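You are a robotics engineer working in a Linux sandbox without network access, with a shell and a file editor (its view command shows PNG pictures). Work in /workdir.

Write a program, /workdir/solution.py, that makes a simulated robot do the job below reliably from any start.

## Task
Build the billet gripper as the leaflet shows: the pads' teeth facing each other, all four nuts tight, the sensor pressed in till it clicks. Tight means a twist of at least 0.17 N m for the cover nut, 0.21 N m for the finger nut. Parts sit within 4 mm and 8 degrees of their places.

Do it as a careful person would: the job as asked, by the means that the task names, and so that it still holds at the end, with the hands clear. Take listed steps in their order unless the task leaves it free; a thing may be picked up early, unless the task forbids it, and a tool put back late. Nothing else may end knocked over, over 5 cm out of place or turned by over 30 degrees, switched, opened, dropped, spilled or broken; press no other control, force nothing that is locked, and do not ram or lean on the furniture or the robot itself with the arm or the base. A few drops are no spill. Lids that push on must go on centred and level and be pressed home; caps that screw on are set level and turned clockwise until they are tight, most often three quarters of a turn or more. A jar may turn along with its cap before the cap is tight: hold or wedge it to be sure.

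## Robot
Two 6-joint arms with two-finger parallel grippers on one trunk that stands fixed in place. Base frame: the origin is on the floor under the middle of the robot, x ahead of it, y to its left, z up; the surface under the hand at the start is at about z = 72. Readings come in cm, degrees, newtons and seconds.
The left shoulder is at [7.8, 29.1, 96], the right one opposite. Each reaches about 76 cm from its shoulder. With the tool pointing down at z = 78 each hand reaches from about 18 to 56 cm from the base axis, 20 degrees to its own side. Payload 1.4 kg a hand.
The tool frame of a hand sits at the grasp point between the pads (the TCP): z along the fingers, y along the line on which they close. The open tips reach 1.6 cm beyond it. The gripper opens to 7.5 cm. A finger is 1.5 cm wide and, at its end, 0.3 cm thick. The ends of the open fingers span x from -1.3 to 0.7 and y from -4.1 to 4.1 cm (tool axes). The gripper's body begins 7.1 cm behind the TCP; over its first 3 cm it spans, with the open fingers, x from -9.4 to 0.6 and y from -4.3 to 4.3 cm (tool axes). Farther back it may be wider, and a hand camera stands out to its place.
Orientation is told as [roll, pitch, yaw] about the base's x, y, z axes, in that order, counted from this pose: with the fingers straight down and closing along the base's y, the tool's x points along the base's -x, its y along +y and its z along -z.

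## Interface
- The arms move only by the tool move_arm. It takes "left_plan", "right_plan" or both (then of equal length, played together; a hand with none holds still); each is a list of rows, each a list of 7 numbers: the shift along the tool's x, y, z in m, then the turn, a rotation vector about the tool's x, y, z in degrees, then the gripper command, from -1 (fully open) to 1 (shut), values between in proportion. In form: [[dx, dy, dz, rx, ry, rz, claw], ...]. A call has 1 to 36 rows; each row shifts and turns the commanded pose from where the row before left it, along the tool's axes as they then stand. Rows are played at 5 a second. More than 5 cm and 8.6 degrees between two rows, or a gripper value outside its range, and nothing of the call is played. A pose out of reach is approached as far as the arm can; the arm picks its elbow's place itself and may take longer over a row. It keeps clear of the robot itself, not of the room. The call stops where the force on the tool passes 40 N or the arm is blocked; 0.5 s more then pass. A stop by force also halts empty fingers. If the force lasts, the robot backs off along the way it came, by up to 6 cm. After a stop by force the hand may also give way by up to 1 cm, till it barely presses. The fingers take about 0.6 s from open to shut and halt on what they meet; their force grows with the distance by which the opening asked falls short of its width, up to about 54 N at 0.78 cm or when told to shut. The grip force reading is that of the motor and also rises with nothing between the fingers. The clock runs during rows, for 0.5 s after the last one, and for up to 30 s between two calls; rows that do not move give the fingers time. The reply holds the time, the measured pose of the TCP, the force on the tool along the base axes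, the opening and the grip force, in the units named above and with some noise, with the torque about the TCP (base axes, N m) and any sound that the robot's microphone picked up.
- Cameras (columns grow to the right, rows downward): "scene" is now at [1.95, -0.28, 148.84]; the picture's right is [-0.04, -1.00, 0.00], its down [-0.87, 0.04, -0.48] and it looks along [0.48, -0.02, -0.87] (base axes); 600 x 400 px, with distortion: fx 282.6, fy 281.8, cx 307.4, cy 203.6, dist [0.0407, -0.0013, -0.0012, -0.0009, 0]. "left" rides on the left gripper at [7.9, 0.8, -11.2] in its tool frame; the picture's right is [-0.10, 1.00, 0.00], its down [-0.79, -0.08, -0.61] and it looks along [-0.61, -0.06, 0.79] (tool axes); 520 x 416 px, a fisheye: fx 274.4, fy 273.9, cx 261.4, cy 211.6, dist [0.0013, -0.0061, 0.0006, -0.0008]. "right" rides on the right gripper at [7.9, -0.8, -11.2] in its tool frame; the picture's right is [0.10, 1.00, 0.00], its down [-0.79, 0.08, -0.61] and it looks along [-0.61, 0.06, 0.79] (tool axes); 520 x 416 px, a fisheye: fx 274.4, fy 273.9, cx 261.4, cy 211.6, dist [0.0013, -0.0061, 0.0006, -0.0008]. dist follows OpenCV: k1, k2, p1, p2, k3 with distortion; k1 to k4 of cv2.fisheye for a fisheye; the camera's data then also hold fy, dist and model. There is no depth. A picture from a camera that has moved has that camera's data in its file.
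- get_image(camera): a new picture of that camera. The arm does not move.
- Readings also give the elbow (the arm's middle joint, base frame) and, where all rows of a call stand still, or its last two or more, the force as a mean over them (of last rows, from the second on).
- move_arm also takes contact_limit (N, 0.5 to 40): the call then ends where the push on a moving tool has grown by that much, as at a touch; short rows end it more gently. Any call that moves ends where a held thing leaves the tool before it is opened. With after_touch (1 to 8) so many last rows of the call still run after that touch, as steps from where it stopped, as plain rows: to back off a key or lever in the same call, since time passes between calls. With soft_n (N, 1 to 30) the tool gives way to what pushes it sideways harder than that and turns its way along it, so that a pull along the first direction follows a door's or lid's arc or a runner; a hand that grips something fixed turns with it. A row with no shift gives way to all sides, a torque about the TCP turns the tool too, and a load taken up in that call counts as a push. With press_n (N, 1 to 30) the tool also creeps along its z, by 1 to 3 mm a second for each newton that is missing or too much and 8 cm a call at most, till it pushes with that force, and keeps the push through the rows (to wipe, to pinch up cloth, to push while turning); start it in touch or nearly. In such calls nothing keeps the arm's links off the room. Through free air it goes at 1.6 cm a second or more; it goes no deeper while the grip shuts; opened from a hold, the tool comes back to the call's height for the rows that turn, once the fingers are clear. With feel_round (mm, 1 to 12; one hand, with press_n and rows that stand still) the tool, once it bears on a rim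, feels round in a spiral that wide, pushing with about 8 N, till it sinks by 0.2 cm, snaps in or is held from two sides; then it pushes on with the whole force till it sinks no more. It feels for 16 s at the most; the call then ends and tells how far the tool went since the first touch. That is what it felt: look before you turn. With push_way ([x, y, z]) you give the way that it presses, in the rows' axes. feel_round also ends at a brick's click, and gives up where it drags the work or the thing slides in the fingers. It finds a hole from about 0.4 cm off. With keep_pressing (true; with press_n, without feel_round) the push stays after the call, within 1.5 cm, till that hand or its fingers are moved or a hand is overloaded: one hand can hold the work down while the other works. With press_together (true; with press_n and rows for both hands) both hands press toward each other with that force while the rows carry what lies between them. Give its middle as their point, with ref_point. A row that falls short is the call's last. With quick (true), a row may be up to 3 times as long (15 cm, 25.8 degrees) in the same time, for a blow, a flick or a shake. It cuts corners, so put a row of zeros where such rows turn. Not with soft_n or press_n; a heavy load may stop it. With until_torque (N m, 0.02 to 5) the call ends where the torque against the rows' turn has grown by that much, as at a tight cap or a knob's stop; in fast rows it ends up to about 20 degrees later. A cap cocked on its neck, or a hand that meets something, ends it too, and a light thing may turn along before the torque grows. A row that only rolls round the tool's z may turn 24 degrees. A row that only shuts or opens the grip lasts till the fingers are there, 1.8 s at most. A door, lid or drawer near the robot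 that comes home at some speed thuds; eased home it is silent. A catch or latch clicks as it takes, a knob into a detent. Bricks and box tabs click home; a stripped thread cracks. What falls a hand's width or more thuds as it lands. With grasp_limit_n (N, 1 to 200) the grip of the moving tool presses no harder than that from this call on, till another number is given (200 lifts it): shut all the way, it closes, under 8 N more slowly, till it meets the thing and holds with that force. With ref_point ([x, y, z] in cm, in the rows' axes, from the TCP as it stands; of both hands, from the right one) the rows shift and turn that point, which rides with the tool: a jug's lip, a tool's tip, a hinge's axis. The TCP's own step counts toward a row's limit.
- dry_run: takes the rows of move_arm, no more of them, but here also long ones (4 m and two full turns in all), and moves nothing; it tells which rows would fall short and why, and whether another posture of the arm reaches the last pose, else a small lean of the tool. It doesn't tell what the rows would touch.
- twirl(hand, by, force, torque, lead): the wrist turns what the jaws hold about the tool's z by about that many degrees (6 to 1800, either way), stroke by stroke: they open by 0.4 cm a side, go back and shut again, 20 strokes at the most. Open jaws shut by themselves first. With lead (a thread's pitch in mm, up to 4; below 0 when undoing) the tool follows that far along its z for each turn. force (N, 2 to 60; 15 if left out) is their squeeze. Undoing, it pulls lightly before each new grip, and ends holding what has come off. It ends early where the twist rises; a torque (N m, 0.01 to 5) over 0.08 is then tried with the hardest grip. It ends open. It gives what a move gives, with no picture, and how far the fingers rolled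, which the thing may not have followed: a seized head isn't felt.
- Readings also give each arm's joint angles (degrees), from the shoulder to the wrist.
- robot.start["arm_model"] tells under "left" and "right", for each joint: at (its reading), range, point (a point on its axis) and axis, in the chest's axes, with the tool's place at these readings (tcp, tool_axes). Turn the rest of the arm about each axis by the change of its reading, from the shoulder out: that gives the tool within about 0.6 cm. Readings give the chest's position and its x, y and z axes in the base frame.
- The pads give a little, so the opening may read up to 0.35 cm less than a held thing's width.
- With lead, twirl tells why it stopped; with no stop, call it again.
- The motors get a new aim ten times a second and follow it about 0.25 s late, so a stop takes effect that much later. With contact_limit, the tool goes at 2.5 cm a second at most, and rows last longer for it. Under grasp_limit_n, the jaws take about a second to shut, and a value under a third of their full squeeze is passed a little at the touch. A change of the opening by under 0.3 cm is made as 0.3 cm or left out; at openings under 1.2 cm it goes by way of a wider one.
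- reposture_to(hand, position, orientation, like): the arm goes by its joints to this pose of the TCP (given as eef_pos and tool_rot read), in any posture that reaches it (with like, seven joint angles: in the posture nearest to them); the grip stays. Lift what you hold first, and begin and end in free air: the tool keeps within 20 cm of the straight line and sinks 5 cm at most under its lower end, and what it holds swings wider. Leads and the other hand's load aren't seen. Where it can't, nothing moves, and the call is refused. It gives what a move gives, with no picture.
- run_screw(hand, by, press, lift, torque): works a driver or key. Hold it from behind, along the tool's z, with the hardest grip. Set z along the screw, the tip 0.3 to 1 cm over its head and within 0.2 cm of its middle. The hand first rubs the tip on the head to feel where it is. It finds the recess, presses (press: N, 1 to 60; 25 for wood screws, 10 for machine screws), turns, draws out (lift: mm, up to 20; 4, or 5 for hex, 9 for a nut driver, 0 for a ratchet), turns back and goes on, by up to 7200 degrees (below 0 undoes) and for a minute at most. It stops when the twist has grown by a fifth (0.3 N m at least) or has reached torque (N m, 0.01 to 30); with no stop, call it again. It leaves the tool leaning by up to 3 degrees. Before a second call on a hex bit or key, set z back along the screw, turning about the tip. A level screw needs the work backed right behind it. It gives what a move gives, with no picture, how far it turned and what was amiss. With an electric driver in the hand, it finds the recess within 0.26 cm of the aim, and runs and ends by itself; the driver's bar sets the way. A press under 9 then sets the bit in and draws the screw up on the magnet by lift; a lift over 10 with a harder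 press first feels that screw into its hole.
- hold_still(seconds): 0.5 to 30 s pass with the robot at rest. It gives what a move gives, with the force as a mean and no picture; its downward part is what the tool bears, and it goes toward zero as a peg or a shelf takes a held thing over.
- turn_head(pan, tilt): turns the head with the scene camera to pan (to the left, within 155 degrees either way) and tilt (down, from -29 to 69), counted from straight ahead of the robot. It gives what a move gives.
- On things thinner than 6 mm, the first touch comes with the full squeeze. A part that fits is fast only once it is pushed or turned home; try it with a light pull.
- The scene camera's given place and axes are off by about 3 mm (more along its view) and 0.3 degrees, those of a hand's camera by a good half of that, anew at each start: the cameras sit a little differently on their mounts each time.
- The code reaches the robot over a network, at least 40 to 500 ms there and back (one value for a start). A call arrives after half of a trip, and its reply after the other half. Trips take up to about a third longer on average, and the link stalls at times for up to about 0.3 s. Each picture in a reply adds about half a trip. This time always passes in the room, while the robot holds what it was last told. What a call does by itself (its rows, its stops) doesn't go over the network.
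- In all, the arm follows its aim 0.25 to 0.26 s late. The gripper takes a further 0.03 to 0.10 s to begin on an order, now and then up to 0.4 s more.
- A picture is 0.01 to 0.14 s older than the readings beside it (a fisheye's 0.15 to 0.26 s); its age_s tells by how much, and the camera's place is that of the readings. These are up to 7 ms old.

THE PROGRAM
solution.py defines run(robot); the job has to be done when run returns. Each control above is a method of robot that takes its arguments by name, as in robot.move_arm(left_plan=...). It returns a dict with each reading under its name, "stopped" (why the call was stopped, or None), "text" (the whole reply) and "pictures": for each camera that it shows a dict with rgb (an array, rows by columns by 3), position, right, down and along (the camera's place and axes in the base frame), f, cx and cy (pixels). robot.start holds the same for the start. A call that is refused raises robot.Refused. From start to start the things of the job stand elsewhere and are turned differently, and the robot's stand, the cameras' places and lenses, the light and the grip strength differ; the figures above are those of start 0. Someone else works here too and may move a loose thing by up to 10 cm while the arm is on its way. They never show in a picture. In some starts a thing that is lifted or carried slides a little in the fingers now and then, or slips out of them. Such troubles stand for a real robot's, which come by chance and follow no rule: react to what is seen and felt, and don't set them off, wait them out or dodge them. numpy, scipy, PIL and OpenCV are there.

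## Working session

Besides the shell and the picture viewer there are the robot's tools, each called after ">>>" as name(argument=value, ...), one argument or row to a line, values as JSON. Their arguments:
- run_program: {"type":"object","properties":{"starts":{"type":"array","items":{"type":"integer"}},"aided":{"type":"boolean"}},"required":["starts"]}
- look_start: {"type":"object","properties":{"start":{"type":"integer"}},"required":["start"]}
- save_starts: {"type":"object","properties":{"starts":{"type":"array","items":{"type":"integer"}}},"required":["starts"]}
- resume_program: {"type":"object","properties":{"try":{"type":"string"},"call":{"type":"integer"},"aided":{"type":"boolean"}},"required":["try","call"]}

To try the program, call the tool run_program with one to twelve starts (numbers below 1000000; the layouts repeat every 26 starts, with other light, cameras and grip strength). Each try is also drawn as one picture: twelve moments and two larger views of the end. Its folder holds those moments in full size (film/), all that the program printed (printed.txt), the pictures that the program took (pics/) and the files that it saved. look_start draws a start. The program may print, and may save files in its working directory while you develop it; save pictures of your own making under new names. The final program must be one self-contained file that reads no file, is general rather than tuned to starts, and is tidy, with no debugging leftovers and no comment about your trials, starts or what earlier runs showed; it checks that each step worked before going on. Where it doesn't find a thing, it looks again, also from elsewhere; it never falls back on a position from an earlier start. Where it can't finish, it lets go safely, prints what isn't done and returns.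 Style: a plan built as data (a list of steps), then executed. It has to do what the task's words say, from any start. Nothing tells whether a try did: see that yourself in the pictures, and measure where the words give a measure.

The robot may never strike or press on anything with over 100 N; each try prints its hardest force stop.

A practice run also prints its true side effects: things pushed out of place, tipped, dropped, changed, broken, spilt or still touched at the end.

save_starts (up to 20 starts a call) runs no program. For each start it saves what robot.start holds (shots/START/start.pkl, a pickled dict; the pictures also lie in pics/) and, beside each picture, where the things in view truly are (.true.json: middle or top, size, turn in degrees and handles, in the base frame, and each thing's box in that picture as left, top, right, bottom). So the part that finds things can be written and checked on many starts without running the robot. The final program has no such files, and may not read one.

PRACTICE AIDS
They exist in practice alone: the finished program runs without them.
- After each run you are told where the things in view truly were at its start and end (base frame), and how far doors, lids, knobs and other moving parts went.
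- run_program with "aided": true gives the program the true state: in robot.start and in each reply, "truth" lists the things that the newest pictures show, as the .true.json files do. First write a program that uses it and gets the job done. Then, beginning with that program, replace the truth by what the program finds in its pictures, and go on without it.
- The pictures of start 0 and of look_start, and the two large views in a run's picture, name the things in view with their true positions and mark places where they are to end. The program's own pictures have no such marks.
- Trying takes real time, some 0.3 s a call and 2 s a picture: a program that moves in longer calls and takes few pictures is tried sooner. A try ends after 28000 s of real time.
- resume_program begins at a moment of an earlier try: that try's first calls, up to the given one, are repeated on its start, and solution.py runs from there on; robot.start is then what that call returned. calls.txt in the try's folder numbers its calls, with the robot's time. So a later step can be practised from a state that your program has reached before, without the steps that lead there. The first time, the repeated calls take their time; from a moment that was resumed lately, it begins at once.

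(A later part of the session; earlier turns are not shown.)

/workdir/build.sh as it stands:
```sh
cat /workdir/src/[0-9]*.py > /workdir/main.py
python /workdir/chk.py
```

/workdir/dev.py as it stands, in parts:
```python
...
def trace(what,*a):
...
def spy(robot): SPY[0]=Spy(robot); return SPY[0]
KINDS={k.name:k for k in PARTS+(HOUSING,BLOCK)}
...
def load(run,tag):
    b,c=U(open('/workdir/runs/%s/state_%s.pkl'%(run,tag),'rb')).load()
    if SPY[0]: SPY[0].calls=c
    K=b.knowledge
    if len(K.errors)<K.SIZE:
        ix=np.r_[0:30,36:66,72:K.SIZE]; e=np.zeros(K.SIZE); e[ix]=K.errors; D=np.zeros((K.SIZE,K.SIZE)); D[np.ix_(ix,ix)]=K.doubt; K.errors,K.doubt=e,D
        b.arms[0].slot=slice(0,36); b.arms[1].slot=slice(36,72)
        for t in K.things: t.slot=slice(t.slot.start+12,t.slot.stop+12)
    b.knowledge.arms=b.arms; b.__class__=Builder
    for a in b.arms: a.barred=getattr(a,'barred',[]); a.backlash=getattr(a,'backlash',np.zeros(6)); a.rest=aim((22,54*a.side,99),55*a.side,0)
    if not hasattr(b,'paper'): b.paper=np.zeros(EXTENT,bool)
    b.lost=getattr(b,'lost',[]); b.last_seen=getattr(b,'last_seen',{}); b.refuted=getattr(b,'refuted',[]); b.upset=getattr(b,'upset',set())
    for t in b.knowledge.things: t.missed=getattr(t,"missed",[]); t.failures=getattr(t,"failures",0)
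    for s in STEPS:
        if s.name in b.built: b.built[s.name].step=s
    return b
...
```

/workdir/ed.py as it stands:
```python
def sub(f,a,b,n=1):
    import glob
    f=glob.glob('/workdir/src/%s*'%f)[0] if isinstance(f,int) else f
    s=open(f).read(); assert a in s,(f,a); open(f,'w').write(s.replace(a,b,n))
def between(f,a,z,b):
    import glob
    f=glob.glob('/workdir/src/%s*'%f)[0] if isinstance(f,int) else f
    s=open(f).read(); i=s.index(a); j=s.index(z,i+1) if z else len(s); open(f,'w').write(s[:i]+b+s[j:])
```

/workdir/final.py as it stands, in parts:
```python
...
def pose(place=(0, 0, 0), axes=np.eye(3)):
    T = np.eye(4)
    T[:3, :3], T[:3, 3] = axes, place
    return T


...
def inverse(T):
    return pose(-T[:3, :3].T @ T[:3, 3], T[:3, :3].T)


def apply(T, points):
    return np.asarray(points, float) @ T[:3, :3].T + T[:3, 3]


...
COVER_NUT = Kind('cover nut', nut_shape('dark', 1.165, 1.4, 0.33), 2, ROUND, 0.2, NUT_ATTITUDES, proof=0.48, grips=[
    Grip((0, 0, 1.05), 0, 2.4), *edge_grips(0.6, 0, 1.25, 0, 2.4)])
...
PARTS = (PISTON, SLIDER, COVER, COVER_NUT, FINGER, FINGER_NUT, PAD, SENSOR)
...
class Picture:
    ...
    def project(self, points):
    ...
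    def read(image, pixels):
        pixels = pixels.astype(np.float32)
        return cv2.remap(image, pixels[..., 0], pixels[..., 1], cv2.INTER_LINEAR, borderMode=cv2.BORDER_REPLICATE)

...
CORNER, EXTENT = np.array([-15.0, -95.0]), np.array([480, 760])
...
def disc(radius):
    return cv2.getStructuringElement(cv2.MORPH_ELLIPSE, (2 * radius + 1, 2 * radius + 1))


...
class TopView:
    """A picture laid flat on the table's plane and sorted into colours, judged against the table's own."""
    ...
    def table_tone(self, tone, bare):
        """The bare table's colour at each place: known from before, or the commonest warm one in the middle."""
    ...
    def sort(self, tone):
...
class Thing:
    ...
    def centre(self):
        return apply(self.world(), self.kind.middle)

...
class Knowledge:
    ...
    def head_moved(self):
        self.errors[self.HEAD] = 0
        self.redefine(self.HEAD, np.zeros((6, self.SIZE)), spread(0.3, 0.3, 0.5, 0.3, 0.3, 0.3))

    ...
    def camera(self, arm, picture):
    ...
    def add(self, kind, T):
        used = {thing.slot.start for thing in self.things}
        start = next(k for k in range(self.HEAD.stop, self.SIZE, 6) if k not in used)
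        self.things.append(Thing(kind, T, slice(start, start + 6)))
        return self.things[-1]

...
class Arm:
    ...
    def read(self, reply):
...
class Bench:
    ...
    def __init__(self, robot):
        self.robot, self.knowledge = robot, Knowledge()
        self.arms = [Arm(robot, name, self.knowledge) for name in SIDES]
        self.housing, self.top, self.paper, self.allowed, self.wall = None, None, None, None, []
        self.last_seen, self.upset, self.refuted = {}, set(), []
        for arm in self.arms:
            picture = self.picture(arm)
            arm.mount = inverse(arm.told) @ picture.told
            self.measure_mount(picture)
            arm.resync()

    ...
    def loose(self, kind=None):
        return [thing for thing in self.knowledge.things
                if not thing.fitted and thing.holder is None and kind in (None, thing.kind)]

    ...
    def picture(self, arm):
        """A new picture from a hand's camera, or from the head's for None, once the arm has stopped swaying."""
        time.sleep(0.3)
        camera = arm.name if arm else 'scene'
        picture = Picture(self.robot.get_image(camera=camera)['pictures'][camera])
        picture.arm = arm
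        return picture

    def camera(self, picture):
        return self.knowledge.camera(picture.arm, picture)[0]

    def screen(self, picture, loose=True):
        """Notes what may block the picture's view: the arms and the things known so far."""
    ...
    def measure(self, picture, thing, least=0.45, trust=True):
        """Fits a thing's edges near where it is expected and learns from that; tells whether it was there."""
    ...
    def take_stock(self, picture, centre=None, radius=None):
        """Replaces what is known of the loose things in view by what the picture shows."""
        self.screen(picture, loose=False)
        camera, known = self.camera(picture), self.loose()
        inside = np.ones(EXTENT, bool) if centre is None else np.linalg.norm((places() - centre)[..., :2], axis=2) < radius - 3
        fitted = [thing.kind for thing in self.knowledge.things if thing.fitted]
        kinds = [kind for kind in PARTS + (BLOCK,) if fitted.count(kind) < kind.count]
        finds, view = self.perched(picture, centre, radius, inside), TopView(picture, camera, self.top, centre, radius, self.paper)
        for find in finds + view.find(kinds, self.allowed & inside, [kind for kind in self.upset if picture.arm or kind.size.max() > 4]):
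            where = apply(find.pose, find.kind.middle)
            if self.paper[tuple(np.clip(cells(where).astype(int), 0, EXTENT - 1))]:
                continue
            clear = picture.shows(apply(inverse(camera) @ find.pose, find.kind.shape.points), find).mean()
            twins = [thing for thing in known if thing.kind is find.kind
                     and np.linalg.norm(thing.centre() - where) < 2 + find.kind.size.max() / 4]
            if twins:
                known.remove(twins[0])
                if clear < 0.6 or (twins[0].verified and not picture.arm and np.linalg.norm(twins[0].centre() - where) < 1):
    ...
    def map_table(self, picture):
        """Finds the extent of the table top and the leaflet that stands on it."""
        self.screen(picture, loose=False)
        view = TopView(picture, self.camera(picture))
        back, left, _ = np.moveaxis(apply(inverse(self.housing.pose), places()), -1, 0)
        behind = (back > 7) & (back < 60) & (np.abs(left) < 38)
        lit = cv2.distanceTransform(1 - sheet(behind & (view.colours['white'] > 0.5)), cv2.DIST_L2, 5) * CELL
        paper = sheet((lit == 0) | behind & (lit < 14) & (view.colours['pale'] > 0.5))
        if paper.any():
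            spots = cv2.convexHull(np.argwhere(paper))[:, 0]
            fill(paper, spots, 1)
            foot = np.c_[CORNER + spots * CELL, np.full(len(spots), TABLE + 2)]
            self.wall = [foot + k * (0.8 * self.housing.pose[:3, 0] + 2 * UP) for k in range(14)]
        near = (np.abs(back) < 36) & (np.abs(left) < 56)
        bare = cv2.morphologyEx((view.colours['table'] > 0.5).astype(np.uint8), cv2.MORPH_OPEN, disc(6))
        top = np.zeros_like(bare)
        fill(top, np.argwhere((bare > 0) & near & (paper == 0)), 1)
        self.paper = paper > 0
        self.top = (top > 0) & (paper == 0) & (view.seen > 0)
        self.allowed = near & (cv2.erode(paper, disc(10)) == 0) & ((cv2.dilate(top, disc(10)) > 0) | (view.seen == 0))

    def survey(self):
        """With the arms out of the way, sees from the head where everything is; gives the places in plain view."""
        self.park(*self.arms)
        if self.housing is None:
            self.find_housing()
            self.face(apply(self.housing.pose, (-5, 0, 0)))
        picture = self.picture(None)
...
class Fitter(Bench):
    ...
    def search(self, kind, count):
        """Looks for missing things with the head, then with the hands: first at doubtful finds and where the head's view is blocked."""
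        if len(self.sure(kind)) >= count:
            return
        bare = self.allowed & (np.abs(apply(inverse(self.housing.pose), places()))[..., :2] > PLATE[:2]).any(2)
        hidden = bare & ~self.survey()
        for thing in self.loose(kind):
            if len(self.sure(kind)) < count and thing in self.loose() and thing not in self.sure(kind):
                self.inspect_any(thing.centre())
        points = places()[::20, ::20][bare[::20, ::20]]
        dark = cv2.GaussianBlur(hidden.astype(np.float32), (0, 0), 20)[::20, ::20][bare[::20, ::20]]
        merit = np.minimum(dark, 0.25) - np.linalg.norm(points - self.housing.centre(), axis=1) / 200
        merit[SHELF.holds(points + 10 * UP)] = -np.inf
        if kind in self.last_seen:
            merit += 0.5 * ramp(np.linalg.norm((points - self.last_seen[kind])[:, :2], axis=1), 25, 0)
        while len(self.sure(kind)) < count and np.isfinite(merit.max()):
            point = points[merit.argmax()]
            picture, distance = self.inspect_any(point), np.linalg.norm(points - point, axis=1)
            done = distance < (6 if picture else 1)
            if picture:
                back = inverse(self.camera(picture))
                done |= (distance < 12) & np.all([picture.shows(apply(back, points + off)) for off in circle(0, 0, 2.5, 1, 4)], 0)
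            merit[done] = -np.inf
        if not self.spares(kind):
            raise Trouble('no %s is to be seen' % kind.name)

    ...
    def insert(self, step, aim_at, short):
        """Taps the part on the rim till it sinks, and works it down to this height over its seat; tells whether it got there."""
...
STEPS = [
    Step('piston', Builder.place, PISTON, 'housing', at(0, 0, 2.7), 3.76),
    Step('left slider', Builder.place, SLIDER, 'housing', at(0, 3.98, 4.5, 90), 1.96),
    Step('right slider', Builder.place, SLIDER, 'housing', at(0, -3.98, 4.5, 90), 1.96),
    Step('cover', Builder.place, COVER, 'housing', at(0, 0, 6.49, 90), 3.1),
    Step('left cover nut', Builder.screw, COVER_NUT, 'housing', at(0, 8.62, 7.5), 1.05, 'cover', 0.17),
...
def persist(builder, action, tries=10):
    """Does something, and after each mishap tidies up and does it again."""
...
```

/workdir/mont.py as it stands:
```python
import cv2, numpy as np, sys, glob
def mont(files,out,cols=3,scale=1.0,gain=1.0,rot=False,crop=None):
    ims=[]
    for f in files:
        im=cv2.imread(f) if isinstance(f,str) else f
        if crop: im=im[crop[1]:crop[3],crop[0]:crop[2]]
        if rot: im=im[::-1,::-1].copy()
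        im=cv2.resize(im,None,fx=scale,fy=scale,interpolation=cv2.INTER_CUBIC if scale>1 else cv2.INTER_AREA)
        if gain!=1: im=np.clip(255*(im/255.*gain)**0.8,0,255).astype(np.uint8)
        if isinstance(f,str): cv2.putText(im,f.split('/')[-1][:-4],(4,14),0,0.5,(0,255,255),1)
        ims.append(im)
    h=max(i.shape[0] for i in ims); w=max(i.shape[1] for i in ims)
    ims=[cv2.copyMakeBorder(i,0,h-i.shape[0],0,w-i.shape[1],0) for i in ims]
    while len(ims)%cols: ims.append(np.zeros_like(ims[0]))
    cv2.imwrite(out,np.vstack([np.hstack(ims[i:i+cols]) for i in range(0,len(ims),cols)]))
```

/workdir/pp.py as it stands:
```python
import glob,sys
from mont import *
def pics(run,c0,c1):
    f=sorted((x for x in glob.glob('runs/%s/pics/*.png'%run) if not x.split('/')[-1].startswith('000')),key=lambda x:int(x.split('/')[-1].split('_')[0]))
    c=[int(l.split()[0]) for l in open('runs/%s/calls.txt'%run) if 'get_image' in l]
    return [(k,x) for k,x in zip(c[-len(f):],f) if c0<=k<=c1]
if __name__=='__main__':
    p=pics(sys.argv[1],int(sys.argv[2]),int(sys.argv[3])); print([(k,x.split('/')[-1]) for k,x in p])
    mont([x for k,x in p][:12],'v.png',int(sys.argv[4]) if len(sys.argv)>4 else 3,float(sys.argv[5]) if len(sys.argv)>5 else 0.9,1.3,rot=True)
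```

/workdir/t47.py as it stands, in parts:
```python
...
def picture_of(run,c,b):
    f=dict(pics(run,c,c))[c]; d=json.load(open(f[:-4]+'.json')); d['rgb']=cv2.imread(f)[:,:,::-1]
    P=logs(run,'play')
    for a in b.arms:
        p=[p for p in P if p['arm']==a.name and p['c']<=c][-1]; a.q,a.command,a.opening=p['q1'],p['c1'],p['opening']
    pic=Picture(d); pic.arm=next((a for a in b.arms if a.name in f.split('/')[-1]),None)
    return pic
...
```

View /workdir/runs/090_start187/film.png

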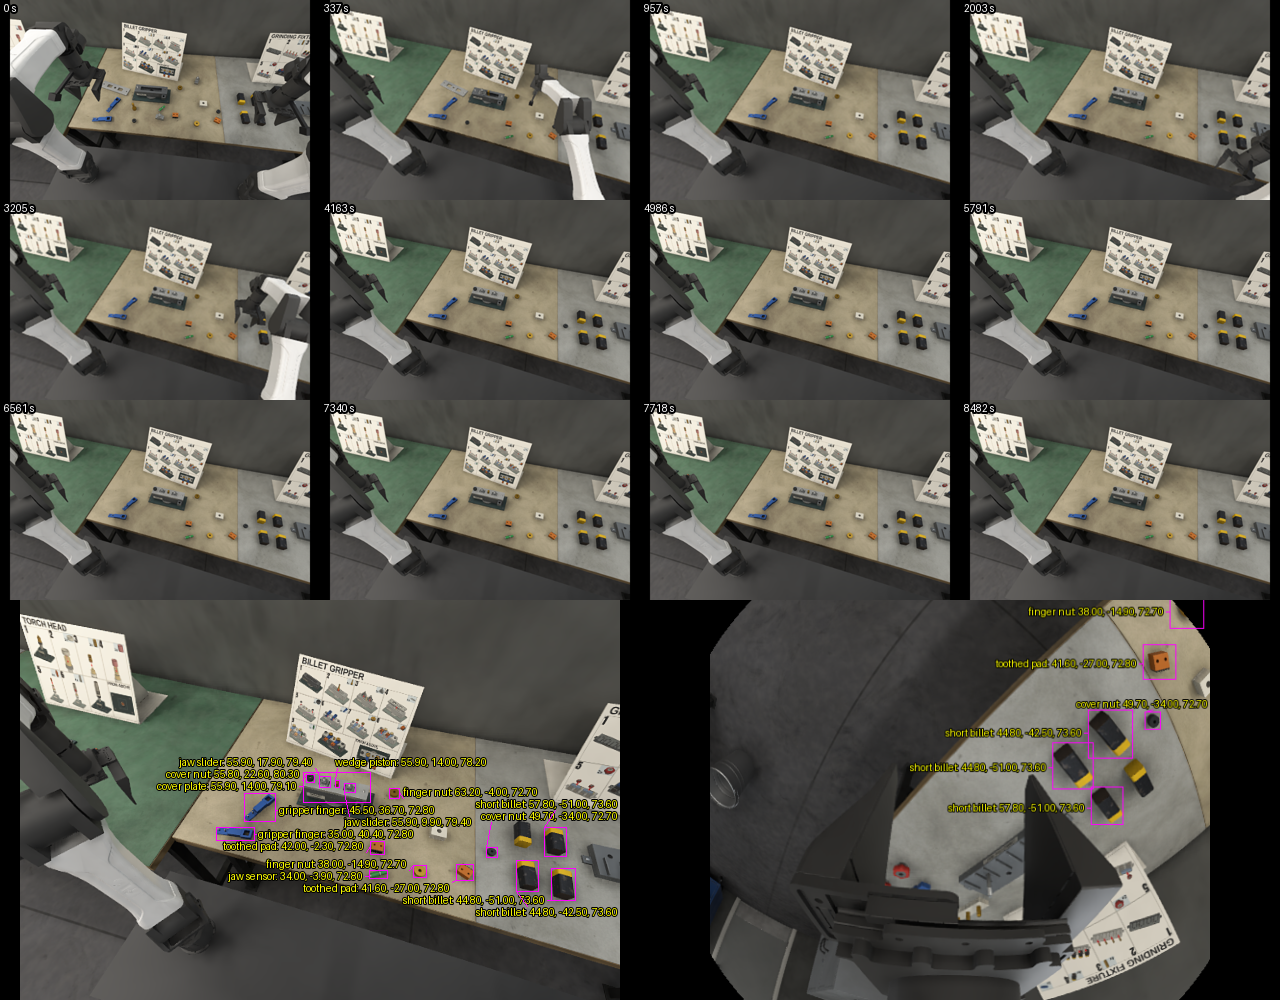

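```bash
cd /workdir && sed -n 1,324p src/3_pictures.py
```

```text
# ---------------------------------------------------------------- pictures

class Picture:
    """One camera picture. Poses that its methods take are in the camera's frame."""

    def __init__(self, data):
        u, _, v = np.linalg.svd(np.array([data['right'], data['down'], data['along']], float).T)
        self.told = pose(data['position'], u @ v)
        self.focal = np.array([data['f'], data.get('fy', data['f'])])
        self.centre = np.array([data['cx'], data['cy']])
        self.dist, self.fisheye = np.array(data['dist'], float), data['model'] == 'fisheye'
        self.rgb = np.asarray(data['rgb'])[..., :3].astype(np.float32)
        self.light = cv2.GaussianBlur(128 * (self.rgb / 128) ** 1.8, (0, 0), 0.6)
        self.screens = []

    def project(self, points):
        k = self.dist
        if self.fisheye:
            r = np.hypot(points[..., 0], points[..., 1])
            t = np.arctan2(r, points[..., 2])
            bent = t * np.polyval([*k[3::-1], 1], t * t)
            return self.centre + self.focal * points[..., :2] * (bent / np.maximum(r, 1e-9))[..., None]
        x, y = np.moveaxis(points[..., :2] / np.maximum(points[..., 2:], 1e-3), -1, 0)
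        r = np.minimum(x * x + y * y, 9)
        radial = np.polyval([k[4], k[1], k[0], 1], r)
        return self.centre + self.focal * np.stack([x * radial + 2 * k[2] * x * y + k[3] * (r + 2 * x * x),
                                                    y * radial + 2 * k[3] * x * y + k[2] * (r + 2 * y * y)], -1)

    def shows(self, points, without=None):
        """Which points lie in the picture, with nothing known in front of them."""
        pixels = self.project(points)
        seen = ((pixels > 3) & (pixels < np.array(self.rgb.shape[1::-1]) - 4)).all(1) & (points[:, 2] > 1)
        if self.fisheye:
            seen &= np.linalg.norm(pixels - self.centre, axis=1) < 272
        for owner, shape, T, grow in self.screens:
            if owner is None or owner is not without:
                back = inverse(T)
                seen[seen] = ~shape.hides(apply(back, points[seen]), back[:3, 3], grow)
        return seen

    @staticmethod
    def read(image, pixels):
        pixels = pixels.astype(np.float32)
        return cv2.remap(image, pixels[..., 0], pixels[..., 1], cv2.INTER_LINEAR, borderMode=cv2.BORDER_REPLICATE)

    def outline(self, shape, T, owner=None):
        """The visible edge points of a shape, their pixels, their normals and their weights."""
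        eye = inverse(T)[:3, 3]
        points, tangents = shape.edges(eye)
        seen = ~shape.hides(points, eye)
        view = eye - shape.points
        seen[:len(view)] &= (view * shape.faces[:, :3]).sum(1) * (view * shape.faces[:, 3:]).sum(1) <= 0
        seen[seen] = self.shows(apply(T, points[seen]), owner)
        points, tangents = points[seen], tangents[seen]
        pixels = self.project(apply(T, points))
        along = (self.project(apply(T, points + 0.01 * tangents)) - pixels) * 100
        length = np.maximum(np.linalg.norm(along, axis=1), 1e-9)
        return points, pixels, np.c_[-along[:, 1], along[:, 0]] / length[:, None], np.minimum(length * shape.step / 3, 1)

    def crossings(self, pixels, normals, reach):
        """Offsets and strengths of the picture's edges along each normal."""
        steps = np.arange(-reach - 0.5, reach + 0.75, 0.5)
        spots = pixels[:, None] + steps[None, :, None] * normals[:, None]
        side = np.c_[normals[:, 1], -normals[:, 0]][:, None]
        left, middle, right = (self.read(self.light, spots + k * side) for k in (-1, 0, 1))
        profile = (left + middle + right) / 3
        level = cv2.blur(profile.mean(2), (13, 1))[:, 1:-1] + 30

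        def contrast(change):
            grey = change.mean(2, keepdims=True)
            return np.sqrt(grey[..., 0] ** 2 + 2 * ((change - grey) ** 2).sum(2)) / level

        g = np.maximum(contrast(profile[:, 2:] - profile[:, :-2]) - 0.35 * contrast((right - left)[:, 1:-1]), 0)
        a, b, c = g[:, :-2], g[:, 1:-1], g[:, 2:]
        offsets = steps[2:-2] + 0.25 * np.clip((a - c) / np.minimum(a - 2 * b + c, -1e-9), -1, 1)
        return offsets, np.where((b >= a) & (b > c) & (b > 0.012), b * b / (b * b + 0.04 ** 2), 0)

    def motion(self, T, points, pixels):
        """How the pixels move for each small twist of the shape."""
        return np.stack([self.project(apply(T @ twist(e * 1e-4), points)) - pixels for e in np.eye(6)], -1) * 1e4

    def fit(self, shape, expected, doubt, start=None, owner=None, widths=(2.5, 1.5, 1, 0.7, 0.7)):
        """Draws the shape's edges onto the picture's; gives the pose, what the picture tells and how well it fits."""
        T, prior = expected if start is None else start, np.linalg.inv(doubt)
        for width in widths:
            points, pixels, normals, weights = self.outline(shape, T, owner)
            if weights.sum() < 3:
                return Fit(T, np.zeros((6, 6)), 0.0, 0.0)
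            offsets, strengths = self.crossings(pixels, normals, np.ceil(2.5 * width + 1))
            J = np.einsum('nij,ni->nj', self.motion(T, points, pixels), normals)
            away, step = untwist(inverse(expected) @ T), np.zeros(6)
            for _ in range(4):
                pull = strengths * np.exp(-0.5 * ((offsets - (J @ step)[:, None]) / width) ** 2)
                total = pull.sum(1)
                target = (pull * offsets).sum(1) / np.maximum(total, 1e-9)
                support = weights * total / (total + 0.25)
                told = J.T @ (J * support[:, None]) / width ** 2
                step = np.linalg.solve(told + prior, J.T @ (support * target) / width ** 2 - prior @ away)
            T = T @ twist(step)
        return Fit(T, told, support.sum() / weights.sum(), weights.sum())

    def slide(self, shape, T, reach, owner=None):
        """Swings the shape about the camera to where its edges match best, within so many pixels."""
        points, pixels, normals, weights = self.outline(shape, T, owner)
        if weights.sum() < 3:
            return T
        grey = self.light.mean(2, keepdims=True)
        layers = np.concatenate([grey, 1.41 * (self.light - grey)], 2)
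        gx, gy = (cv2.Sobel(layers, cv2.CV_32F, *order) / (8 * (grey + 30)) for order in ((1, 0), (0, 1)))
        xx, xy, yy = (gx * gx).sum(2), (gx * gy).sum(2), (gy * gy).sum(2)
        grain = cv2.GaussianBlur(np.stack([xx - yy, 2 * xy], -1) / (xx + yy + 0.035 ** 2)[..., None], (0, 0), 1.5)
        grain = np.pad(grain, ((reach, reach), (reach, reach), (0, 0)))
        cells = np.round(pixels[:, ::-1]).astype(int)
        low, high = cells.min(0), cells.max(0) + 1
        stencil = np.zeros((*(high - low), 2), np.float32)
        nx, ny = normals.T
        np.add.at(stencil, tuple((cells - low).T), np.c_[nx * nx - ny * ny, 2 * nx * ny] * weights[:, None])
        match = cv2.matchTemplate(grain[low[0]:high[0] + 2 * reach, low[1]:high[1] + 2 * reach], stencil, cv2.TM_CCORR)
        centre = apply(T, points.mean(0))[None]
        swing = np.linalg.pinv(self.motion(np.eye(4), centre, self.project(centre))[0, :, 3:])
        return twist(np.r_[0, 0, 0, swing @ (np.array(cv2.minMaxLoc(match)[3]) - reach)]) @ T


Fit = namedtuple('Fit', 'pose told quality amount')
Find = namedtuple('Find', 'score kind pose')

CELL = 0.25
CORNER, EXTENT = np.array([-15.0, -95.0]), np.array([480, 760])


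def cells(points, size=CELL):
    return (np.asarray(points)[..., :2] - CORNER) / size


def places(low=(0, 0), high=EXTENT):
    """The points of the table's plane that a range of cells stands for."""
    i, j = np.meshgrid(np.arange(low[0], high[0]), np.arange(low[1], high[1]), indexing='ij')
    return np.stack([CORNER[0] + i * CELL, CORNER[1] + j * CELL, np.full(i.shape, TABLE)], -1)


def fill(image, spots, value):
    cv2.fillConvexPoly(image, cv2.convexHull(np.round(spots[:, ::-1] * 16).astype(np.int32)), value, shift=4)


def disc(radius):
    return cv2.getStructuringElement(cv2.MORPH_ELLIPSE, (2 * radius + 1, 2 * radius + 1))


def sheet(mask):
    """The broad patches of a mask, with their holes filled."""
    mask = mask.astype(np.uint8)
    outlines, _ = cv2.findContours(cv2.morphologyEx(mask, cv2.MORPH_CLOSE, disc(3)), cv2.RETR_EXTERNAL, cv2.CHAIN_APPROX_SIMPLE)
    cv2.drawContours(mask, outlines, -1, 1, -1)
    mask &= cv2.dilate(cv2.morphologyEx(mask, cv2.MORPH_OPEN, disc(15)), disc(8))
    return cv2.morphologyEx(mask, cv2.MORPH_OPEN, disc(9))


class TopView:
    """A picture laid flat on the table's plane and sorted into colours, judged against the table's own."""

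    def __init__(self, picture, camera, bare=None, centre=None, radius=None, paper=None):
        self.picture, self.camera = picture, camera
        self.low, high = np.zeros(2, int), EXTENT
        if centre is not None:
            self.low, high = (np.clip(cells(centre) + k * radius / CELL, 0, EXTENT).astype(int) for k in (-1, 1))
        self.window = np.s_[self.low[0]:high[0], self.low[1]:high[1]]
        self.places = places(self.low, high)
        points = apply(inverse(camera), self.places)
        coarse = points[::2, ::2]
        seen = picture.shows(coarse.reshape(-1, 3)).reshape(coarse.shape[:2]).repeat(2, 0).repeat(2, 1)
        self.seen = seen[:points.shape[0], :points.shape[1]].astype(np.float32)
        self.ground = self.seen if paper is None else self.seen * ~paper[self.window]
        logs = np.log(picture.read(cv2.GaussianBlur(picture.rgb, (0, 0), 0.7), picture.project(points)) + 4)
        tone = np.stack([logs[..., 0] - logs[..., 1], logs[..., 1] - logs[..., 2], logs.mean(2)], -1)
        self.colours = self.sort(tone - self.table_tone(tone, None if bare is None else bare[self.window]))

    def table_tone(self, tone, bare):
        """The bare table's colour at each place: known from before, or the commonest warm one in the middle."""
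        seen = self.seen > 0
        if bare is not None and (seen & bare).sum() > 200:
            usual = np.median(tone[seen & bare], axis=0)
        else:
            rays = self.places - self.camera[:3, 3]
            middle = rays @ self.camera[:3, 2] > 0.9 * np.linalg.norm(rays, axis=2)
            warm = tone[seen & middle & (tone[..., 0] > -0.08) & (tone[..., 1] > 0.08) & (tone[..., 2] > 3.9)]
            warm = warm[::1 + len(warm) // 600] if len(warm) else tone[0]
            usual = warm[np.argmax((np.abs(warm[:, None] - warm) < [0.03, 0.03, 0.15]).all(2).sum(1))]
        local = usual
        for _ in range(2):
            plain = (seen & (np.abs(tone - local) < [0.06, 0.06, 0.25]).all(2)).astype(np.float32)[..., None]
            sums = cv2.blur(cv2.blur(np.concatenate([tone * plain, plain], 2), (61, 61)), (61, 61))
            local = (sums[..., :3] + 0.02 * usual) / (sums[..., 3:] + 0.02)
        return local

    def sort(self, tone):
        red, warm, light = np.moveaxis(tone, -1, 0)
        neutral = ramp(warm, -0.07, -0.13) * ramp(warm, -0.42, -0.3) * ramp(red, -0.26, -0.18)
        mirroring = ramp(warm, -0.03, -0.06) * ramp(warm, -0.2, -0.13) * ramp(red, 0.01, -0.015) * ramp(light, -0.3, -0.45)
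        dull = ramp(warm, 0.3, 0.15) * ramp(warm, -0.5, -0.35) * ramp(red, -0.35, -0.2)
        colours = dict(
            table=ramp(np.abs(red), 0.12, 0.06) * ramp(np.abs(warm), 0.13, 0.07) * ramp(light, 0.35, 0.2)
            * ramp(light, -0.9, -0.6),
            yellow=ramp(warm, 0.15, 0.35) * ramp(0.5 * warm - red, -0.04, 0.04) * ramp(red, -0.15, -0.05),
            orange=ramp(red, 0.1, 0.25) * ramp(red - 0.4 * warm, 0, 0.08),
            green=ramp(red, -0.2, -0.4) * ramp(warm, -0.1, 0.02),
            blue=ramp(warm, -0.3, -0.45),
            grey=np.maximum(neutral, mirroring) * ramp(light, -0.9, -0.65),
            metal=neutral,
            dark=dull * ramp(light, -0.4, -0.7),
            white=ramp(light, 0.15, 0.3) * dull,
            pale=ramp(light, -0.15, -0.05) * ramp(warm, -0.04, -0.08) * dull,
            teal=ramp(red, -0.14, -0.2) * ramp(warm, -0.06, -0.12) * ramp(warm, -0.38, -0.3) * ramp(light, -0.3, -0.5))
        return {name: (layer * self.seen).astype(np.float32) for name, layer in colours.items()}

    def shadow(self, points):
        """The cells in which the camera sees these points."""
        eye = self.camera[:3, 3]
        return cells(eye + (points - eye) * ((eye[2] - TABLE) / np.maximum(eye[2] - points[:, 2:], 2))) - self.low

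    def cut(self, layer, low, high):
        inner, outer = np.clip(low, 0, layer.shape), np.clip(high, 0, layer.shape)
        piece = np.zeros(high - low, np.float32)
        if (outer > inner).all():
            (a, b), (c, d) = inner - low, outer - low
            piece[a:c, b:d] = layer[inner[0]:outer[0], inner[1]:outer[1]]
        return piece

    def match(self, kind, T, reach):
        """Shifts a thing over the table to where the colours fit it best."""
        eye = self.camera[:3, 3]
        whole = self.shadow(apply(T, kind.shape.corners()))
        low, high = np.floor(whole.min(0)).astype(int) - 5, np.ceil(whole.max(0)).astype(int) + 6
        if (high - low).max() > 200:
            return Find(-1.0, kind, T)
        names = [None] + list(self.colours)
        paint = np.zeros(high - low, np.uint8)
        for solid in sorted(kind.shape.solids, key=lambda s: -np.linalg.norm(apply(T, s.corners.mean(0)) - eye)):
            for corners, colour in [(solid.corners, solid.colour)] + (solid.marks if T[2, 2] > 0.5 else []):
                fill(paint, self.shadow(apply(T, corners)) - low, 1 + names.index(colour))
        body = (paint > 0).astype(np.uint8)
        rim = cv2.dilate(body, disc(4)) > cv2.dilate(body, disc(1))
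        paint[cv2.erode(body, disc(1)) == 0] = 0

        def total(layer, mask):
            return cv2.matchTemplate(self.cut(layer, low - reach, high + reach), mask.astype(np.float32), cv2.TM_CCORR)

        inside = paint > 1
        hits = sum(total(self.colours[names[k - 1]], paint == k) for k in np.unique(paint[inside]))
        around = total(self.ground * (0.6 * self.colours[kind.colour] + 0.4 * (1 - self.colours['table'])), rim)
        score = hits / (0.6 * total(self.seen, inside) + 0.4 * max(inside.sum(), 1)) \
            - (around + 0.3) / (total(self.ground, rim) + 1)
        near = score >= score.max() - 0.015
        near &= np.hypot(*(np.indices(score.shape).T - np.unravel_index(score.argmax(), score.shape)).T) < 3
        move = (np.argwhere(near).mean(0) - reach) * CELL * (1 - kind.size[2] / 2 / (eye[2] - TABLE))
        return Find(float(score.max()), kind, shift(*move) @ T)

    def seeds(self, kind, allowed, count):
        """Places on the table at which a patch of the thing's colour stands out."""
        width = np.sort(kind.size[:2])[0] / CELL / 3
        layer = self.colours[kind.colour]
        if kind is HOUSING:
            layer = cv2.GaussianBlur(layer, (0, 0), width)
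        blob = cv2.GaussianBlur(layer, (0, 0), width) - cv2.GaussianBlur(layer, (0, 0), 3 * width)
        peaks = (blob >= cv2.dilate(blob, disc(int(2 + kind.size[:2].max())))) & (blob > (0.02 if kind is HOUSING else 0.12))
        spots = np.argwhere(peaks & allowed)
        eye = self.camera[:3, 3]
        nearer = 1 - min(kind.size[2], kind.rests[0][2, 3] + kind.size[2]) * 0.4 / (eye[2] - TABLE)
        return [np.r_[(eye + (self.places[i, j] - eye) * nearer)[:2], TABLE]
                for i, j in spots[np.argsort(-blob[tuple(spots.T)])[:count]]]

    def locate(self, kind, seed, rest):
        """The best pose near a seed, by colour first and by edges then."""
        period, span = kind.period(rest), np.ptp(apply(rest, kind.shape.corners()), axis=0)[:2].max()
        headings = range(0, period, 10 if span > 8 else 15) if period else [0]
        if kind is HOUSING:
            headings = np.arctan2(seed[1], seed[0]) / RAD + np.arange(-80, 81, 10)
        finds = [self.match(kind, pose(seed) @ turn('z', a) @ rest, int(5 + span * 1.5)) for a in headings]
        scores = np.array([find.score for find in finds])
        peaks = np.flatnonzero((scores >= np.roll(scores, 1)) & (scores >= np.roll(scores, -1))
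                               & (scores > max(0.15, scores.max() - 0.2)))
        results = []
        for k in peaks[np.argsort(-scores[peaks])][:4]:
            T = finds[k].pose
            centre = pose(apply(T, kind.middle))
            rough = max((self.match(kind, centre @ turn('z', a) @ inverse(centre) @ T, 3)
                         for a in ((0, -3, 3, -6, 6) if period else (0,))), key=lambda find: find.score)
            level = adjoint(pose(axes=rough.pose[:3, :3].T))
            loose = 0.15 if self.picture.fisheye else 0.02
            fit = self.picture.fit(kind.shape, inverse(self.camera) @ rough.pose,
                                   level @ spread(0.4, 0.4, loose, 5 * loose, 5 * loose, 8) @ level.T,
                                   widths=(4, 2.5, 1.5, 1, 0.7) if self.picture.fisheye else (1, 0.7))
            results.append(Find((rough.score + fit.quality) / 2, kind, self.camera @ fit.pose))
        return results

    def handicap(self, find):
        """What counts against a find's attitude. A nut that is upside down shows more edges, and so fainter ones;
        a finger has much the same outline either way up, but shows its pins only when upright."""
        upright, handicap = find.pose[2, 2], 0.02 * (find.kind.attitude(find.pose) > 0)
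        if abs(upright) < 0.9:
            return handicap
        if find.kind is FINGER and self.picture.fisheye:
            spots = self.shadow(apply(find.pose, [(0, y, 0.6 + 0.6 * upright) for y in PINS]))
            blue = self.picture.read(cv2.erode(self.colours['blue'], disc(1)), spots[None, :, ::-1]).mean()
            return handicap + 0.1 * (blue if upright > 0 else 1 - blue)
        return handicap - 0.04 * (upright < 0 and find.kind.spins == ROUND)

    def find(self, kinds, allowed=None, upset=()):
        """The things in view, best first, no two in one place. The upset kinds may lie in any of their rests."""
        allowed = self.seen > 0 if allowed is None else allowed[self.window]
        finds = [find._replace(score=find.score - self.handicap(find)) for kind in kinds
                 for seed in self.seeds(kind, allowed, 4 + 3 * kind.count)
                 for rest in (kind.rests if kind in upset else kind.rests[:1]) for find in self.locate(kind, seed, rest)]
        kept, taken = [], np.zeros(self.seen.shape, np.uint8)
        for find in sorted(finds, key=lambda find: -find.score):
            mask = np.zeros_like(taken)
            for solid in find.kind.shape.solids:
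                fill(mask, self.shadow(apply(find.pose, solid.corners)), 1)
            mask &= self.colours[find.kind.colour] > 0.5
            if find.score > 0.3 and (mask & taken).sum() < 0.35 * mask.sum():
                kept.append(find)
                taken |= mask
        return kept
```

```bash
cd /workdir && sed -n 260,470p src/7_fit.py
```

```text
        arm.open_to(carry.source.opening)
        arm.settle(self.over(arm, thing.pose @ relative, 2.2), within=(0.12, 0.4, 2.0))
        if self.gone(arm, thing):
            return False
        meant = thing.pose @ relative
        self.reach(arm, meant, (0.08, 0.1, 1.5))
        trace('pick miss', arm.miss(meant, (0, 0, TIP)) * [1, 1, 1, 57, 57, 57])
        arm.set_jaws(0)
        trace('closed', arm.opening, grasp.grip.width)
        if not -0.45 < arm.opening - grasp.grip.width < 0.25:
            thing.missed.append(grasp.grip)
            arm.set_jaws(carry.source.opening)
            self.withdraw(arm)
            return False
        swung = 1 + abs(grasp.grip.skew) / 4
        self.knowledge.hold(thing, arm, meant, grasp.held, spread(0.07 * swung, 0.02, 0.07 * swung, 0.5, 0.7 * swung, 0.5))
        arm.load, arm.width = thing, arm.opening
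        self.withdraw(arm, 2.5)
        self.check_load(arm)
        return True

    def withdraw(self, arm, height=3.0):
        why = arm.glide(self.over(arm, arm.tool(), height), wait=2)
        if why:
            raise Trouble('the %s hand was stopped: %s' % (arm.name, why))

    def check_load(self, arm, *others, viewer=None):
        """Measures the held thing, allowing for more slip if it is not where it was; tells whether it was seen."""
        thing = arm.load
        if arm.opening < arm.width - 0.3:
            raise Trouble('the %s has slipped out of the hand' % thing.kind.name)
        picture, _ = self.look(viewer or arm, *others)
        for slip, least in ((0, 0.55), (0.1, 0.5), (0.4, 0.45)):
            self.knowledge.loosen(thing, spread(slip, 0, slip, 0, 25 * slip, 0))
            seen = self.measure(picture, thing, least if picture.arm is arm else 0.45)
            if seen is not False:
                return bool(seen)
        return False

    def let_go(self, arm, opening):
        arm.load = None
        arm.resync()
        arm.set_jaws(opening)

    def set_down(self, arm, target):
        thing = arm.load
        self.travel(arm, shift(z=3) @ target.thing @ inverse(thing.pose))
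        self.check_load(arm)
        goal = target.thing @ inverse(thing.pose)
        arm.glide(shift(z=0.5) @ goal)
        arm.glide(shift(z=-0.15) @ goal, pace=0.1)
        where = thing.world()
        self.let_go(arm, target.opening)
        self.put(thing, where, 0.2)
        self.withdraw(arm)

    def take(self, thing, carry, plan):
        """Looks closely at a thing, from another side after each failure, plans again with what that shows,
        and picks it up; gives the carry if it worked."""
        self.last_seen[thing.kind] = thing.centre()
        across = turn('z', 70 * thing.failures)[0, :3] * (thing.failures > 1)
        picture = self.inspect(carry.arm, thing.centre(), carry.source.tool, across)
        if thing in self.loose() and thing.kind.attitude(thing.pose):
            picture = self.inspect(carry.arm, thing.centre(), carry.source.tool, thing.pose[:3, 2] * (1 - UP))
        carry = thing in self.loose() and self.measure(picture, thing) and plan(carry.arm)
        trace('carry', thing.kind.name, *((carry.arm.name, carry.cost, 'final' if carry.final else 'relay', carry.grasp.grip, tilt_of(carry.source.tool), tilt_of(carry.target.tool)) if carry else ['none']))
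        if carry and self.pick(thing, carry):
            return carry
        thing.failures += 1
        self.upset.add(thing.kind)
        return None

    def fetch(self, step):
        """Gets a part into a hand that can take it to its seat."""
        self.check_support(step)
        for _ in range(12):
            thing, carry = self.choose(step)
            carry = self.take(thing, carry, lambda arm: self.plan(thing, step, arm))
            if carry and carry.final:
                return carry
            if carry:
                self.set_down(carry.arm, carry.target)
        raise Trouble('the %s could not be picked up' % step.kind.name)

    def hemmed_in(self, kind, earlier):
        """The spare parts near the housing that would be hard to reach once these steps are done."""
        coming = [Thing(step.kind, pose(off) @ self.housing.pose @ place_in_housing(step), None)
                  for step in earlier for off in circle(0, 0, 1, 0, 4)]
        later = Obstacles([self.housing] + coming, self.wall, self.table())
        return [thing for thing in self.spares(kind)
                if np.linalg.norm(thing.centre() - self.housing.centre()) < 22 + kind.size.max() / 2
                and min(site_costs(kind, [thing.pose], arm, grasps(kind), later, 2.5)[0].min() for arm in self.arms) > 3]

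    def move_aside(self, thing):
        """Sets a part down well away from the housing and from the others; tells whether that could be planned."""
        step = next(step for step in STEPS[::-1] if step.kind is thing.kind)

        def plan(favourite=None):
            return plan_carry(thing, self.housing.pose @ place_in_housing(step), step.rise,
                              self.free_spots(thing, thing.kind.way_up(thing.pose), 6), self.arms,
                              self.obstacles(thing), favourite, aside=True)

        planned = plan()
        if planned and (carry := self.take(thing, planned, plan)):
            self.set_down(carry.arm, carry.target)
        return bool(planned)

    def make_room(self, kind):
        """Moves aside a part that lies next to a spare one of this kind; tells whether there was one."""
        for thing in self.spares(kind):
            others = [other for part in PARTS for other in self.spares(part) if other is not thing]
            distances = [np.linalg.norm(apply(other.pose, other.kind.shape.points) - thing.centre(), axis=1).min() for other in others]
            for k in np.argsort(distances):
                if distances[k] < 9 + kind.size.max() / 2 and self.move_aside(others[k]):
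                    return True
        return False

    def shove(self, thing):
        """Pushes a thing that cannot be picked up to a better place; tells whether that could be planned."""
        ways = [way for length in (3, 5, 8) for way in circle(0, 0, length, 0, 18)
                if self.top[tuple(np.clip(cells(thing.centre() + way * (1 + 3 / length)), 0, EXTENT - 1).astype(int))]]
        planned = plan_shove(thing, ways, self.arms, self.obstacles(thing), self.obstacles())
        if not planned:
            return False
        (arm, start, stroke), before = planned, thing.centre()
        trace('shove', arm.name, apply(start, (0, 0, 1.6)) - before, stroke, np.arccos(-start[2, 2]) / RAD)
        arm.open_to(0)
        self.travel(arm, self.over(arm, start, 2.5))
        if not self.gone(arm, thing):
            start = shift(*(thing.centre() - before)[:2]) @ start
            arm.settle(self.over(arm, start, 2), within=(0.15, 0.4, 2))
            start = shift(z=-np.clip(self.obstacles(thing).clearance(start[None], 0)[0] - 0.2, 0, 1)) @ start
            arm.glide(start, pace=0.08)
            trace('behind', arm.miss(start, (0, 0, 1.6))[:3])
            arm.glide(pose(stroke) @ start, pace=0.12, wait=2)
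            trace('shoved', arm.miss(pose(stroke) @ start, (0, 0, 1.6))[:3], arm.reply[arm.name + '_force'])
            arm.glide(pose(stroke * (1 - 0.5 / np.linalg.norm(stroke)) + 0.5 * UP) @ start)
            self.withdraw(arm, 4)
        self.upset.add(thing.kind)
        self.inspect_any(before + stroke / 2)
        return True

    def clear_for(self, steps):
        """Finds all the parts, and moves aside those that the growing assembly would put out of reach."""
        for k, step in enumerate(steps):
            if step.kind in (later.kind for later in steps[k + 1:]):
                continue
            self.search(step.kind, step.kind.count)
            for _ in range(4 if k else 0):
                for thing in self.hemmed_in(step.kind, steps[:k])[-1:]:
                    if not self.move_aside(thing):
                        self.inspect_any(thing.centre())

    def put_back(self, arm):
        """Sets whatever a hand holds down on a free spot, or lets it go as low over one as the fingertips allow."""
        thing, held, options = arm.load, inverse(arm.load.pose), []
        grasp, sites = Grasp(held, held, arm.width, Grip(None, 0, arm.width)), self.free_spots(thing, thing.kind.rests, count=25)
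        for height in (0, 0.6, 1.2, 2):
            for spots in sites:
                raised = [shift(z=height + 0.4) @ spot for spot in spots]
                costs, spins, openings = site_costs(thing.kind, raised, arm, [grasp], self.obstacles(), 3.0)
                options += [(cost + 2 * thing.kind.attitude(spot) + np.linalg.norm(spot[:3, 3] - thing.centre()) / 30,
                             Stop(shift(z=height) @ spot @ spin, None, opening))
                            for cost, spot, spin, opening in zip(costs[:, 0], spots, spins[:, 0], openings[:, 0]) if np.isfinite(cost)]
            if options:
                return self.set_down(arm, min(options, key=lambda option: option[0])[1])
        raise Trouble('there is no place for the %s' % thing.kind.name)

    def lose(self, thing):
        """Forgets a thing that is not where it should be, and notes where to look for it."""
        self.last_seen[thing.kind] = thing.centre()
        self.lost.append((thing.kind, thing.centre()))
        self.upset.add(thing.kind)
        self.knowledge.things.remove(thing)

    def account_for_slip(self, arm):
        """The jaws have closed further: on a narrower part of what they held, or on nothing that is worth holding up."""
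        if arm.opening > 0.2 and arm.lowest(arm.tool()[None])[0] > self.table() + 3.5:
            arm.width, arm.load.pose = arm.opening, inverse(arm.tool()) @ shift(z=-0.8) @ arm.load.world()
            self.knowledge.loosen(arm.load, spread(0.4, 0.1, 0.4, 2, 8, 2))
        else:
            self.lose(arm.load)
            arm.load = None

    def recover(self):
        """After a mishap: takes the hands clear, empties them and looks at everything anew."""
        for arm in self.arms:
            arm.resync()
            if arm.load:
                self.upset.add(arm.load.kind)
            if arm.load and arm.opening < arm.width - 0.3:
                self.account_for_slip(arm)
            if not arm.load and arm.claw > 0.9:
                arm.set_jaws(arm.opening + 1.0)
            if self.obstacles().clearance(arm.tool()[None], arm.opening, 1.2)[0] < 4:
                self.withdraw(arm, 4)
        if all(arm.out() for arm in self.arms):
            self.park(*self.arms)
        for arm in self.arms:
            if arm.load:
                self.put_back(arm)
        self.survey()

    # -------- fitting

    def movables(self, step):
        """The fitted parts under a step's seat that have some play."""
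        return [] if step.support == 'housing' else [self.built[name] for name in (step.support, step.clamps) if name]

    def check_support(self, step):
        """Measures from above where these parts stand now, since the held part will hide them."""
```

```bash
cd /workdir && cat > e1.py <<'EOF'
from ed import *
sub(3,"""        self.colours = self.sort(tone - self.table_tone(tone, None if bare is None else bare[self.window]))
""","""        self.tone = tone - self.table_tone(tone, None if bare is None else bare[self.window])
        self.colours = self.sort(self.tone)
""")
sub(6,"""        self.housing, self.top, self.paper, self.allowed, self.wall = None, None, None, None, []
        self.last_seen, self.upset, self.refuted = {}, set(), []
""","""        self.housing, self.top, self.paper, self.allowed, self.beside, self.wall = None, None, None, None, None, []
        self.last_seen, self.upset, self.sought, self.refuted = {}, set(), set(), []
""")
sub(6,"""        for find in finds + view.find(kinds, self.allowed & inside, [kind for kind in self.upset if picture.arm or kind.size.max() > 4]):
""","""        finds += view.find(kinds, self.allowed & inside, [kind for kind in self.upset if picture.arm or kind.size.max() > 4])
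        finds += [find for find in view.find([kind for kind in kinds if kind in self.sought], self.beside & inside) if find.score > 0.5]
        for find in finds:
""")
sub(6,'''        """Finds the extent of the table top and the leaflet that stands on it."""''','''        """Finds the extent of the table top, the leaflet that stands on it, and the bare places of the benches beside it."""''')
sub(6,"""((cv2.dilate(top, disc(10)) > 0) | (view.seen == 0))
""","""((cv2.dilate(top, disc(10)) > 0) | (view.seen == 0))
        self.beside = np.zeros(EXTENT, bool)
        for side in (1, -1):
            strip = near & ~self.allowed & (side * left > 40) & (back > back[self.top].min(initial=0)) & (back < 15)
            if strip.any():
                plain = (np.abs(view.tone - np.median(view.tone[strip], axis=0)) < [0.08, 0.08, 0.3]).all(2)
                self.beside |= strip & (cv2.erode(plain.astype(np.uint8), disc(4)) > 0)
""")
sub(7,"""            return
        bare = self.allowed & (np.abs""","""            return
        self.sought.add(kind)
        bare = self.allowed & (np.abs""")
EOF
python e1.py && sh build.sh && cat > t60.py <<'EOF'
from t47 import *
main.trace=lambda *a:None
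run='090_start187'
print([(k,x.split('/')[-1]) for k,x in pics(run,0,14)+pics(run,405,430)])
def first(run):
    b=load(run,'0'); b.sought=set()
    c=[k for k,x in pics(run,0,20) if 'scene' in x][1]
    b.knowledge.head_moved()
    p=picture_of(run,c,b); b.measure(p,b.housing,0.3); b.map_table(p)
    return b,p
b0,p=first(run)
v=TopView(p,b0.camera(p)); rgb=p.read(p.rgb,p.project(apply(inverse(v.camera),v.places)))[:,:,::-1].copy()
rgb[b0.beside]=0.6*rgb[b0.beside]+[0,0,100]; rgb[b0.allowed]=0.8*rgb[b0.allowed]+[50,0,0]
cv2.imwrite('v.png',rgb[::-1,::-1].astype(np.uint8))
import pickle; pickle.dump(b0.beside,open('beside187.pkl','wb'))
for c,x in pics(run,409,430):
    b=load(run,'5'); b.beside=b0.beside; b.sought={COVER_NUT}; b.upset.add(COVER_NUT)
    p=picture_of(run,c,b)
    if not p.arm: b.knowledge.head_moved(); b.measure(p,b.housing,.3); b.take_stock(p)
    else: b.measure(p,b.housing); b.take_stock(p,np.array([50,-25,72.]),17)
    print(c,x.split('/')[-1],[(t.centre().round(1),round(t.score,2)) for t in b.loose(COVER_NUT)])
EOF
timeout 300 python t60.py
```

```text
[(1, '001_left.png'), (3, '003_right.png'), (9, '010_scene.png'), (11, '012_scene.png'), (13, '015_left.png'), (408, '455_right.png'), (410, '457_right.png'), (412, '459_right.png'), (415, '462_scene.png'), (417, '464_right.png'), (421, '468_left.png'), (425, '472_right.png'), (427, '474_right.png'), (429, '476_right.png')]
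410 457_right.png [(array([ 49.9, -34.2,  72.6]), np.float64(0.65))]
412 459_right.png [(array([ 49.7, -34.1,  72.6]), np.float64(0.67))]
415 462_scene.png [(array([ 49.5, -33.8,  72.6]), np.float64(0.64))]
417 464_right.png [(array([ 49.7, -34.1,  72.6]), np.float64(0.68))]
421 468_left.png [(array([ 49.6, -33.6,  72.6]), np.float64(0.56))]
425 472_right.png [(array([ 49.6, -33.9,  72.6]), np.float64(0.68))]
427 474_right.png [(array([ 49.7, -34.1,  72.6]), np.float64(0.68))]
429 476_right.png [(array([ 47. , -27.6,  72.6]), np.float64(0.82))]
```

View /workdir/v.png

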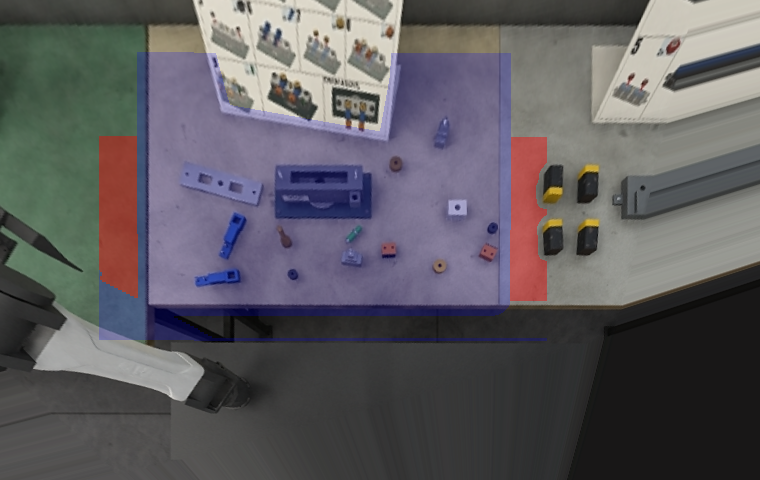

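```bash
cd /workdir && python - <<'EOF'
s=open('dev.py').read()
s=s.replace("    for t in b.knowledge.things: t.missed=","    b.sought=getattr(b,'sought',set()); b.beside=getattr(b,'beside',np.zeros(EXTENT,bool))\n    for t in b.knowledge.things: t.missed=",1)
open('dev.py','w').write(s)
EOF
cat > solution.py <<'EOF'
import sys; sys.path.insert(0,"/workdir")
from dev import *
import dev
def run(robot):
    robot=spy(robot); QUIET.update(KINDS)
    b=load('090_start187','5'); b.beside=pickle.load(open('/workdir/beside187.pkl','rb'))
    persist(b,lambda:STEPS[5].action(b,STEPS[5]),2); dev.trace('done',b,6)
EOF
cat > t61.py <<'EOF'
from t47 import *
import sys
main.trace=lambda *a:None
ims=[]
for run in sys.argv[1:]:
    try:
        b=load(run,'0'); b.sought=set(PARTS)
        c=[k for k,x in pics(run,0,30) if 'scene' in x][1]
        b.knowledge.head_moved()
        p=picture_of(run,c,b); b.measure(p,b.housing,0.3); b.map_table(p)
    except Exception as e: print(run,repr(e)); continue
    b.screen(p,loose=False); v=TopView(p,b.camera(p),b.top,None,None,b.paper)
    print(run,b.beside.sum(),[(f.kind.name,round(f.score,2),f.pose[:2,3].round()) for f in v.find(PARTS,b.beside)],flush=True)
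    rgb=p.read(p.rgb,p.project(apply(inverse(v.camera),v.places)))[:,:,::-1].copy()
    rgb[b.beside]=0.6*rgb[b.beside]+[0,0,100]; rgb[b.allowed]=0.8*rgb[b.allowed]+[50,0,0]
    ims.append(cv2.resize(rgb[::-1,::-1].astype(np.uint8),None,fx=.5,fy=.5,interpolation=cv2.INTER_AREA))
while len(ims)%3: ims.append(0*ims[0])
cv2.imwrite('v.png',np.vstack([np.hstack(ims[i:i+3]) for i in range(0,len(ims),3)]))
EOF
(nice timeout 400 python t61.py 090_start17{7,8,9} 090_start18{0,1,2,3,4,5,6} 090_start197 088_start16{5,6,7,8} > t61.txt 2>&1 &)
```

```text
(no output)
```

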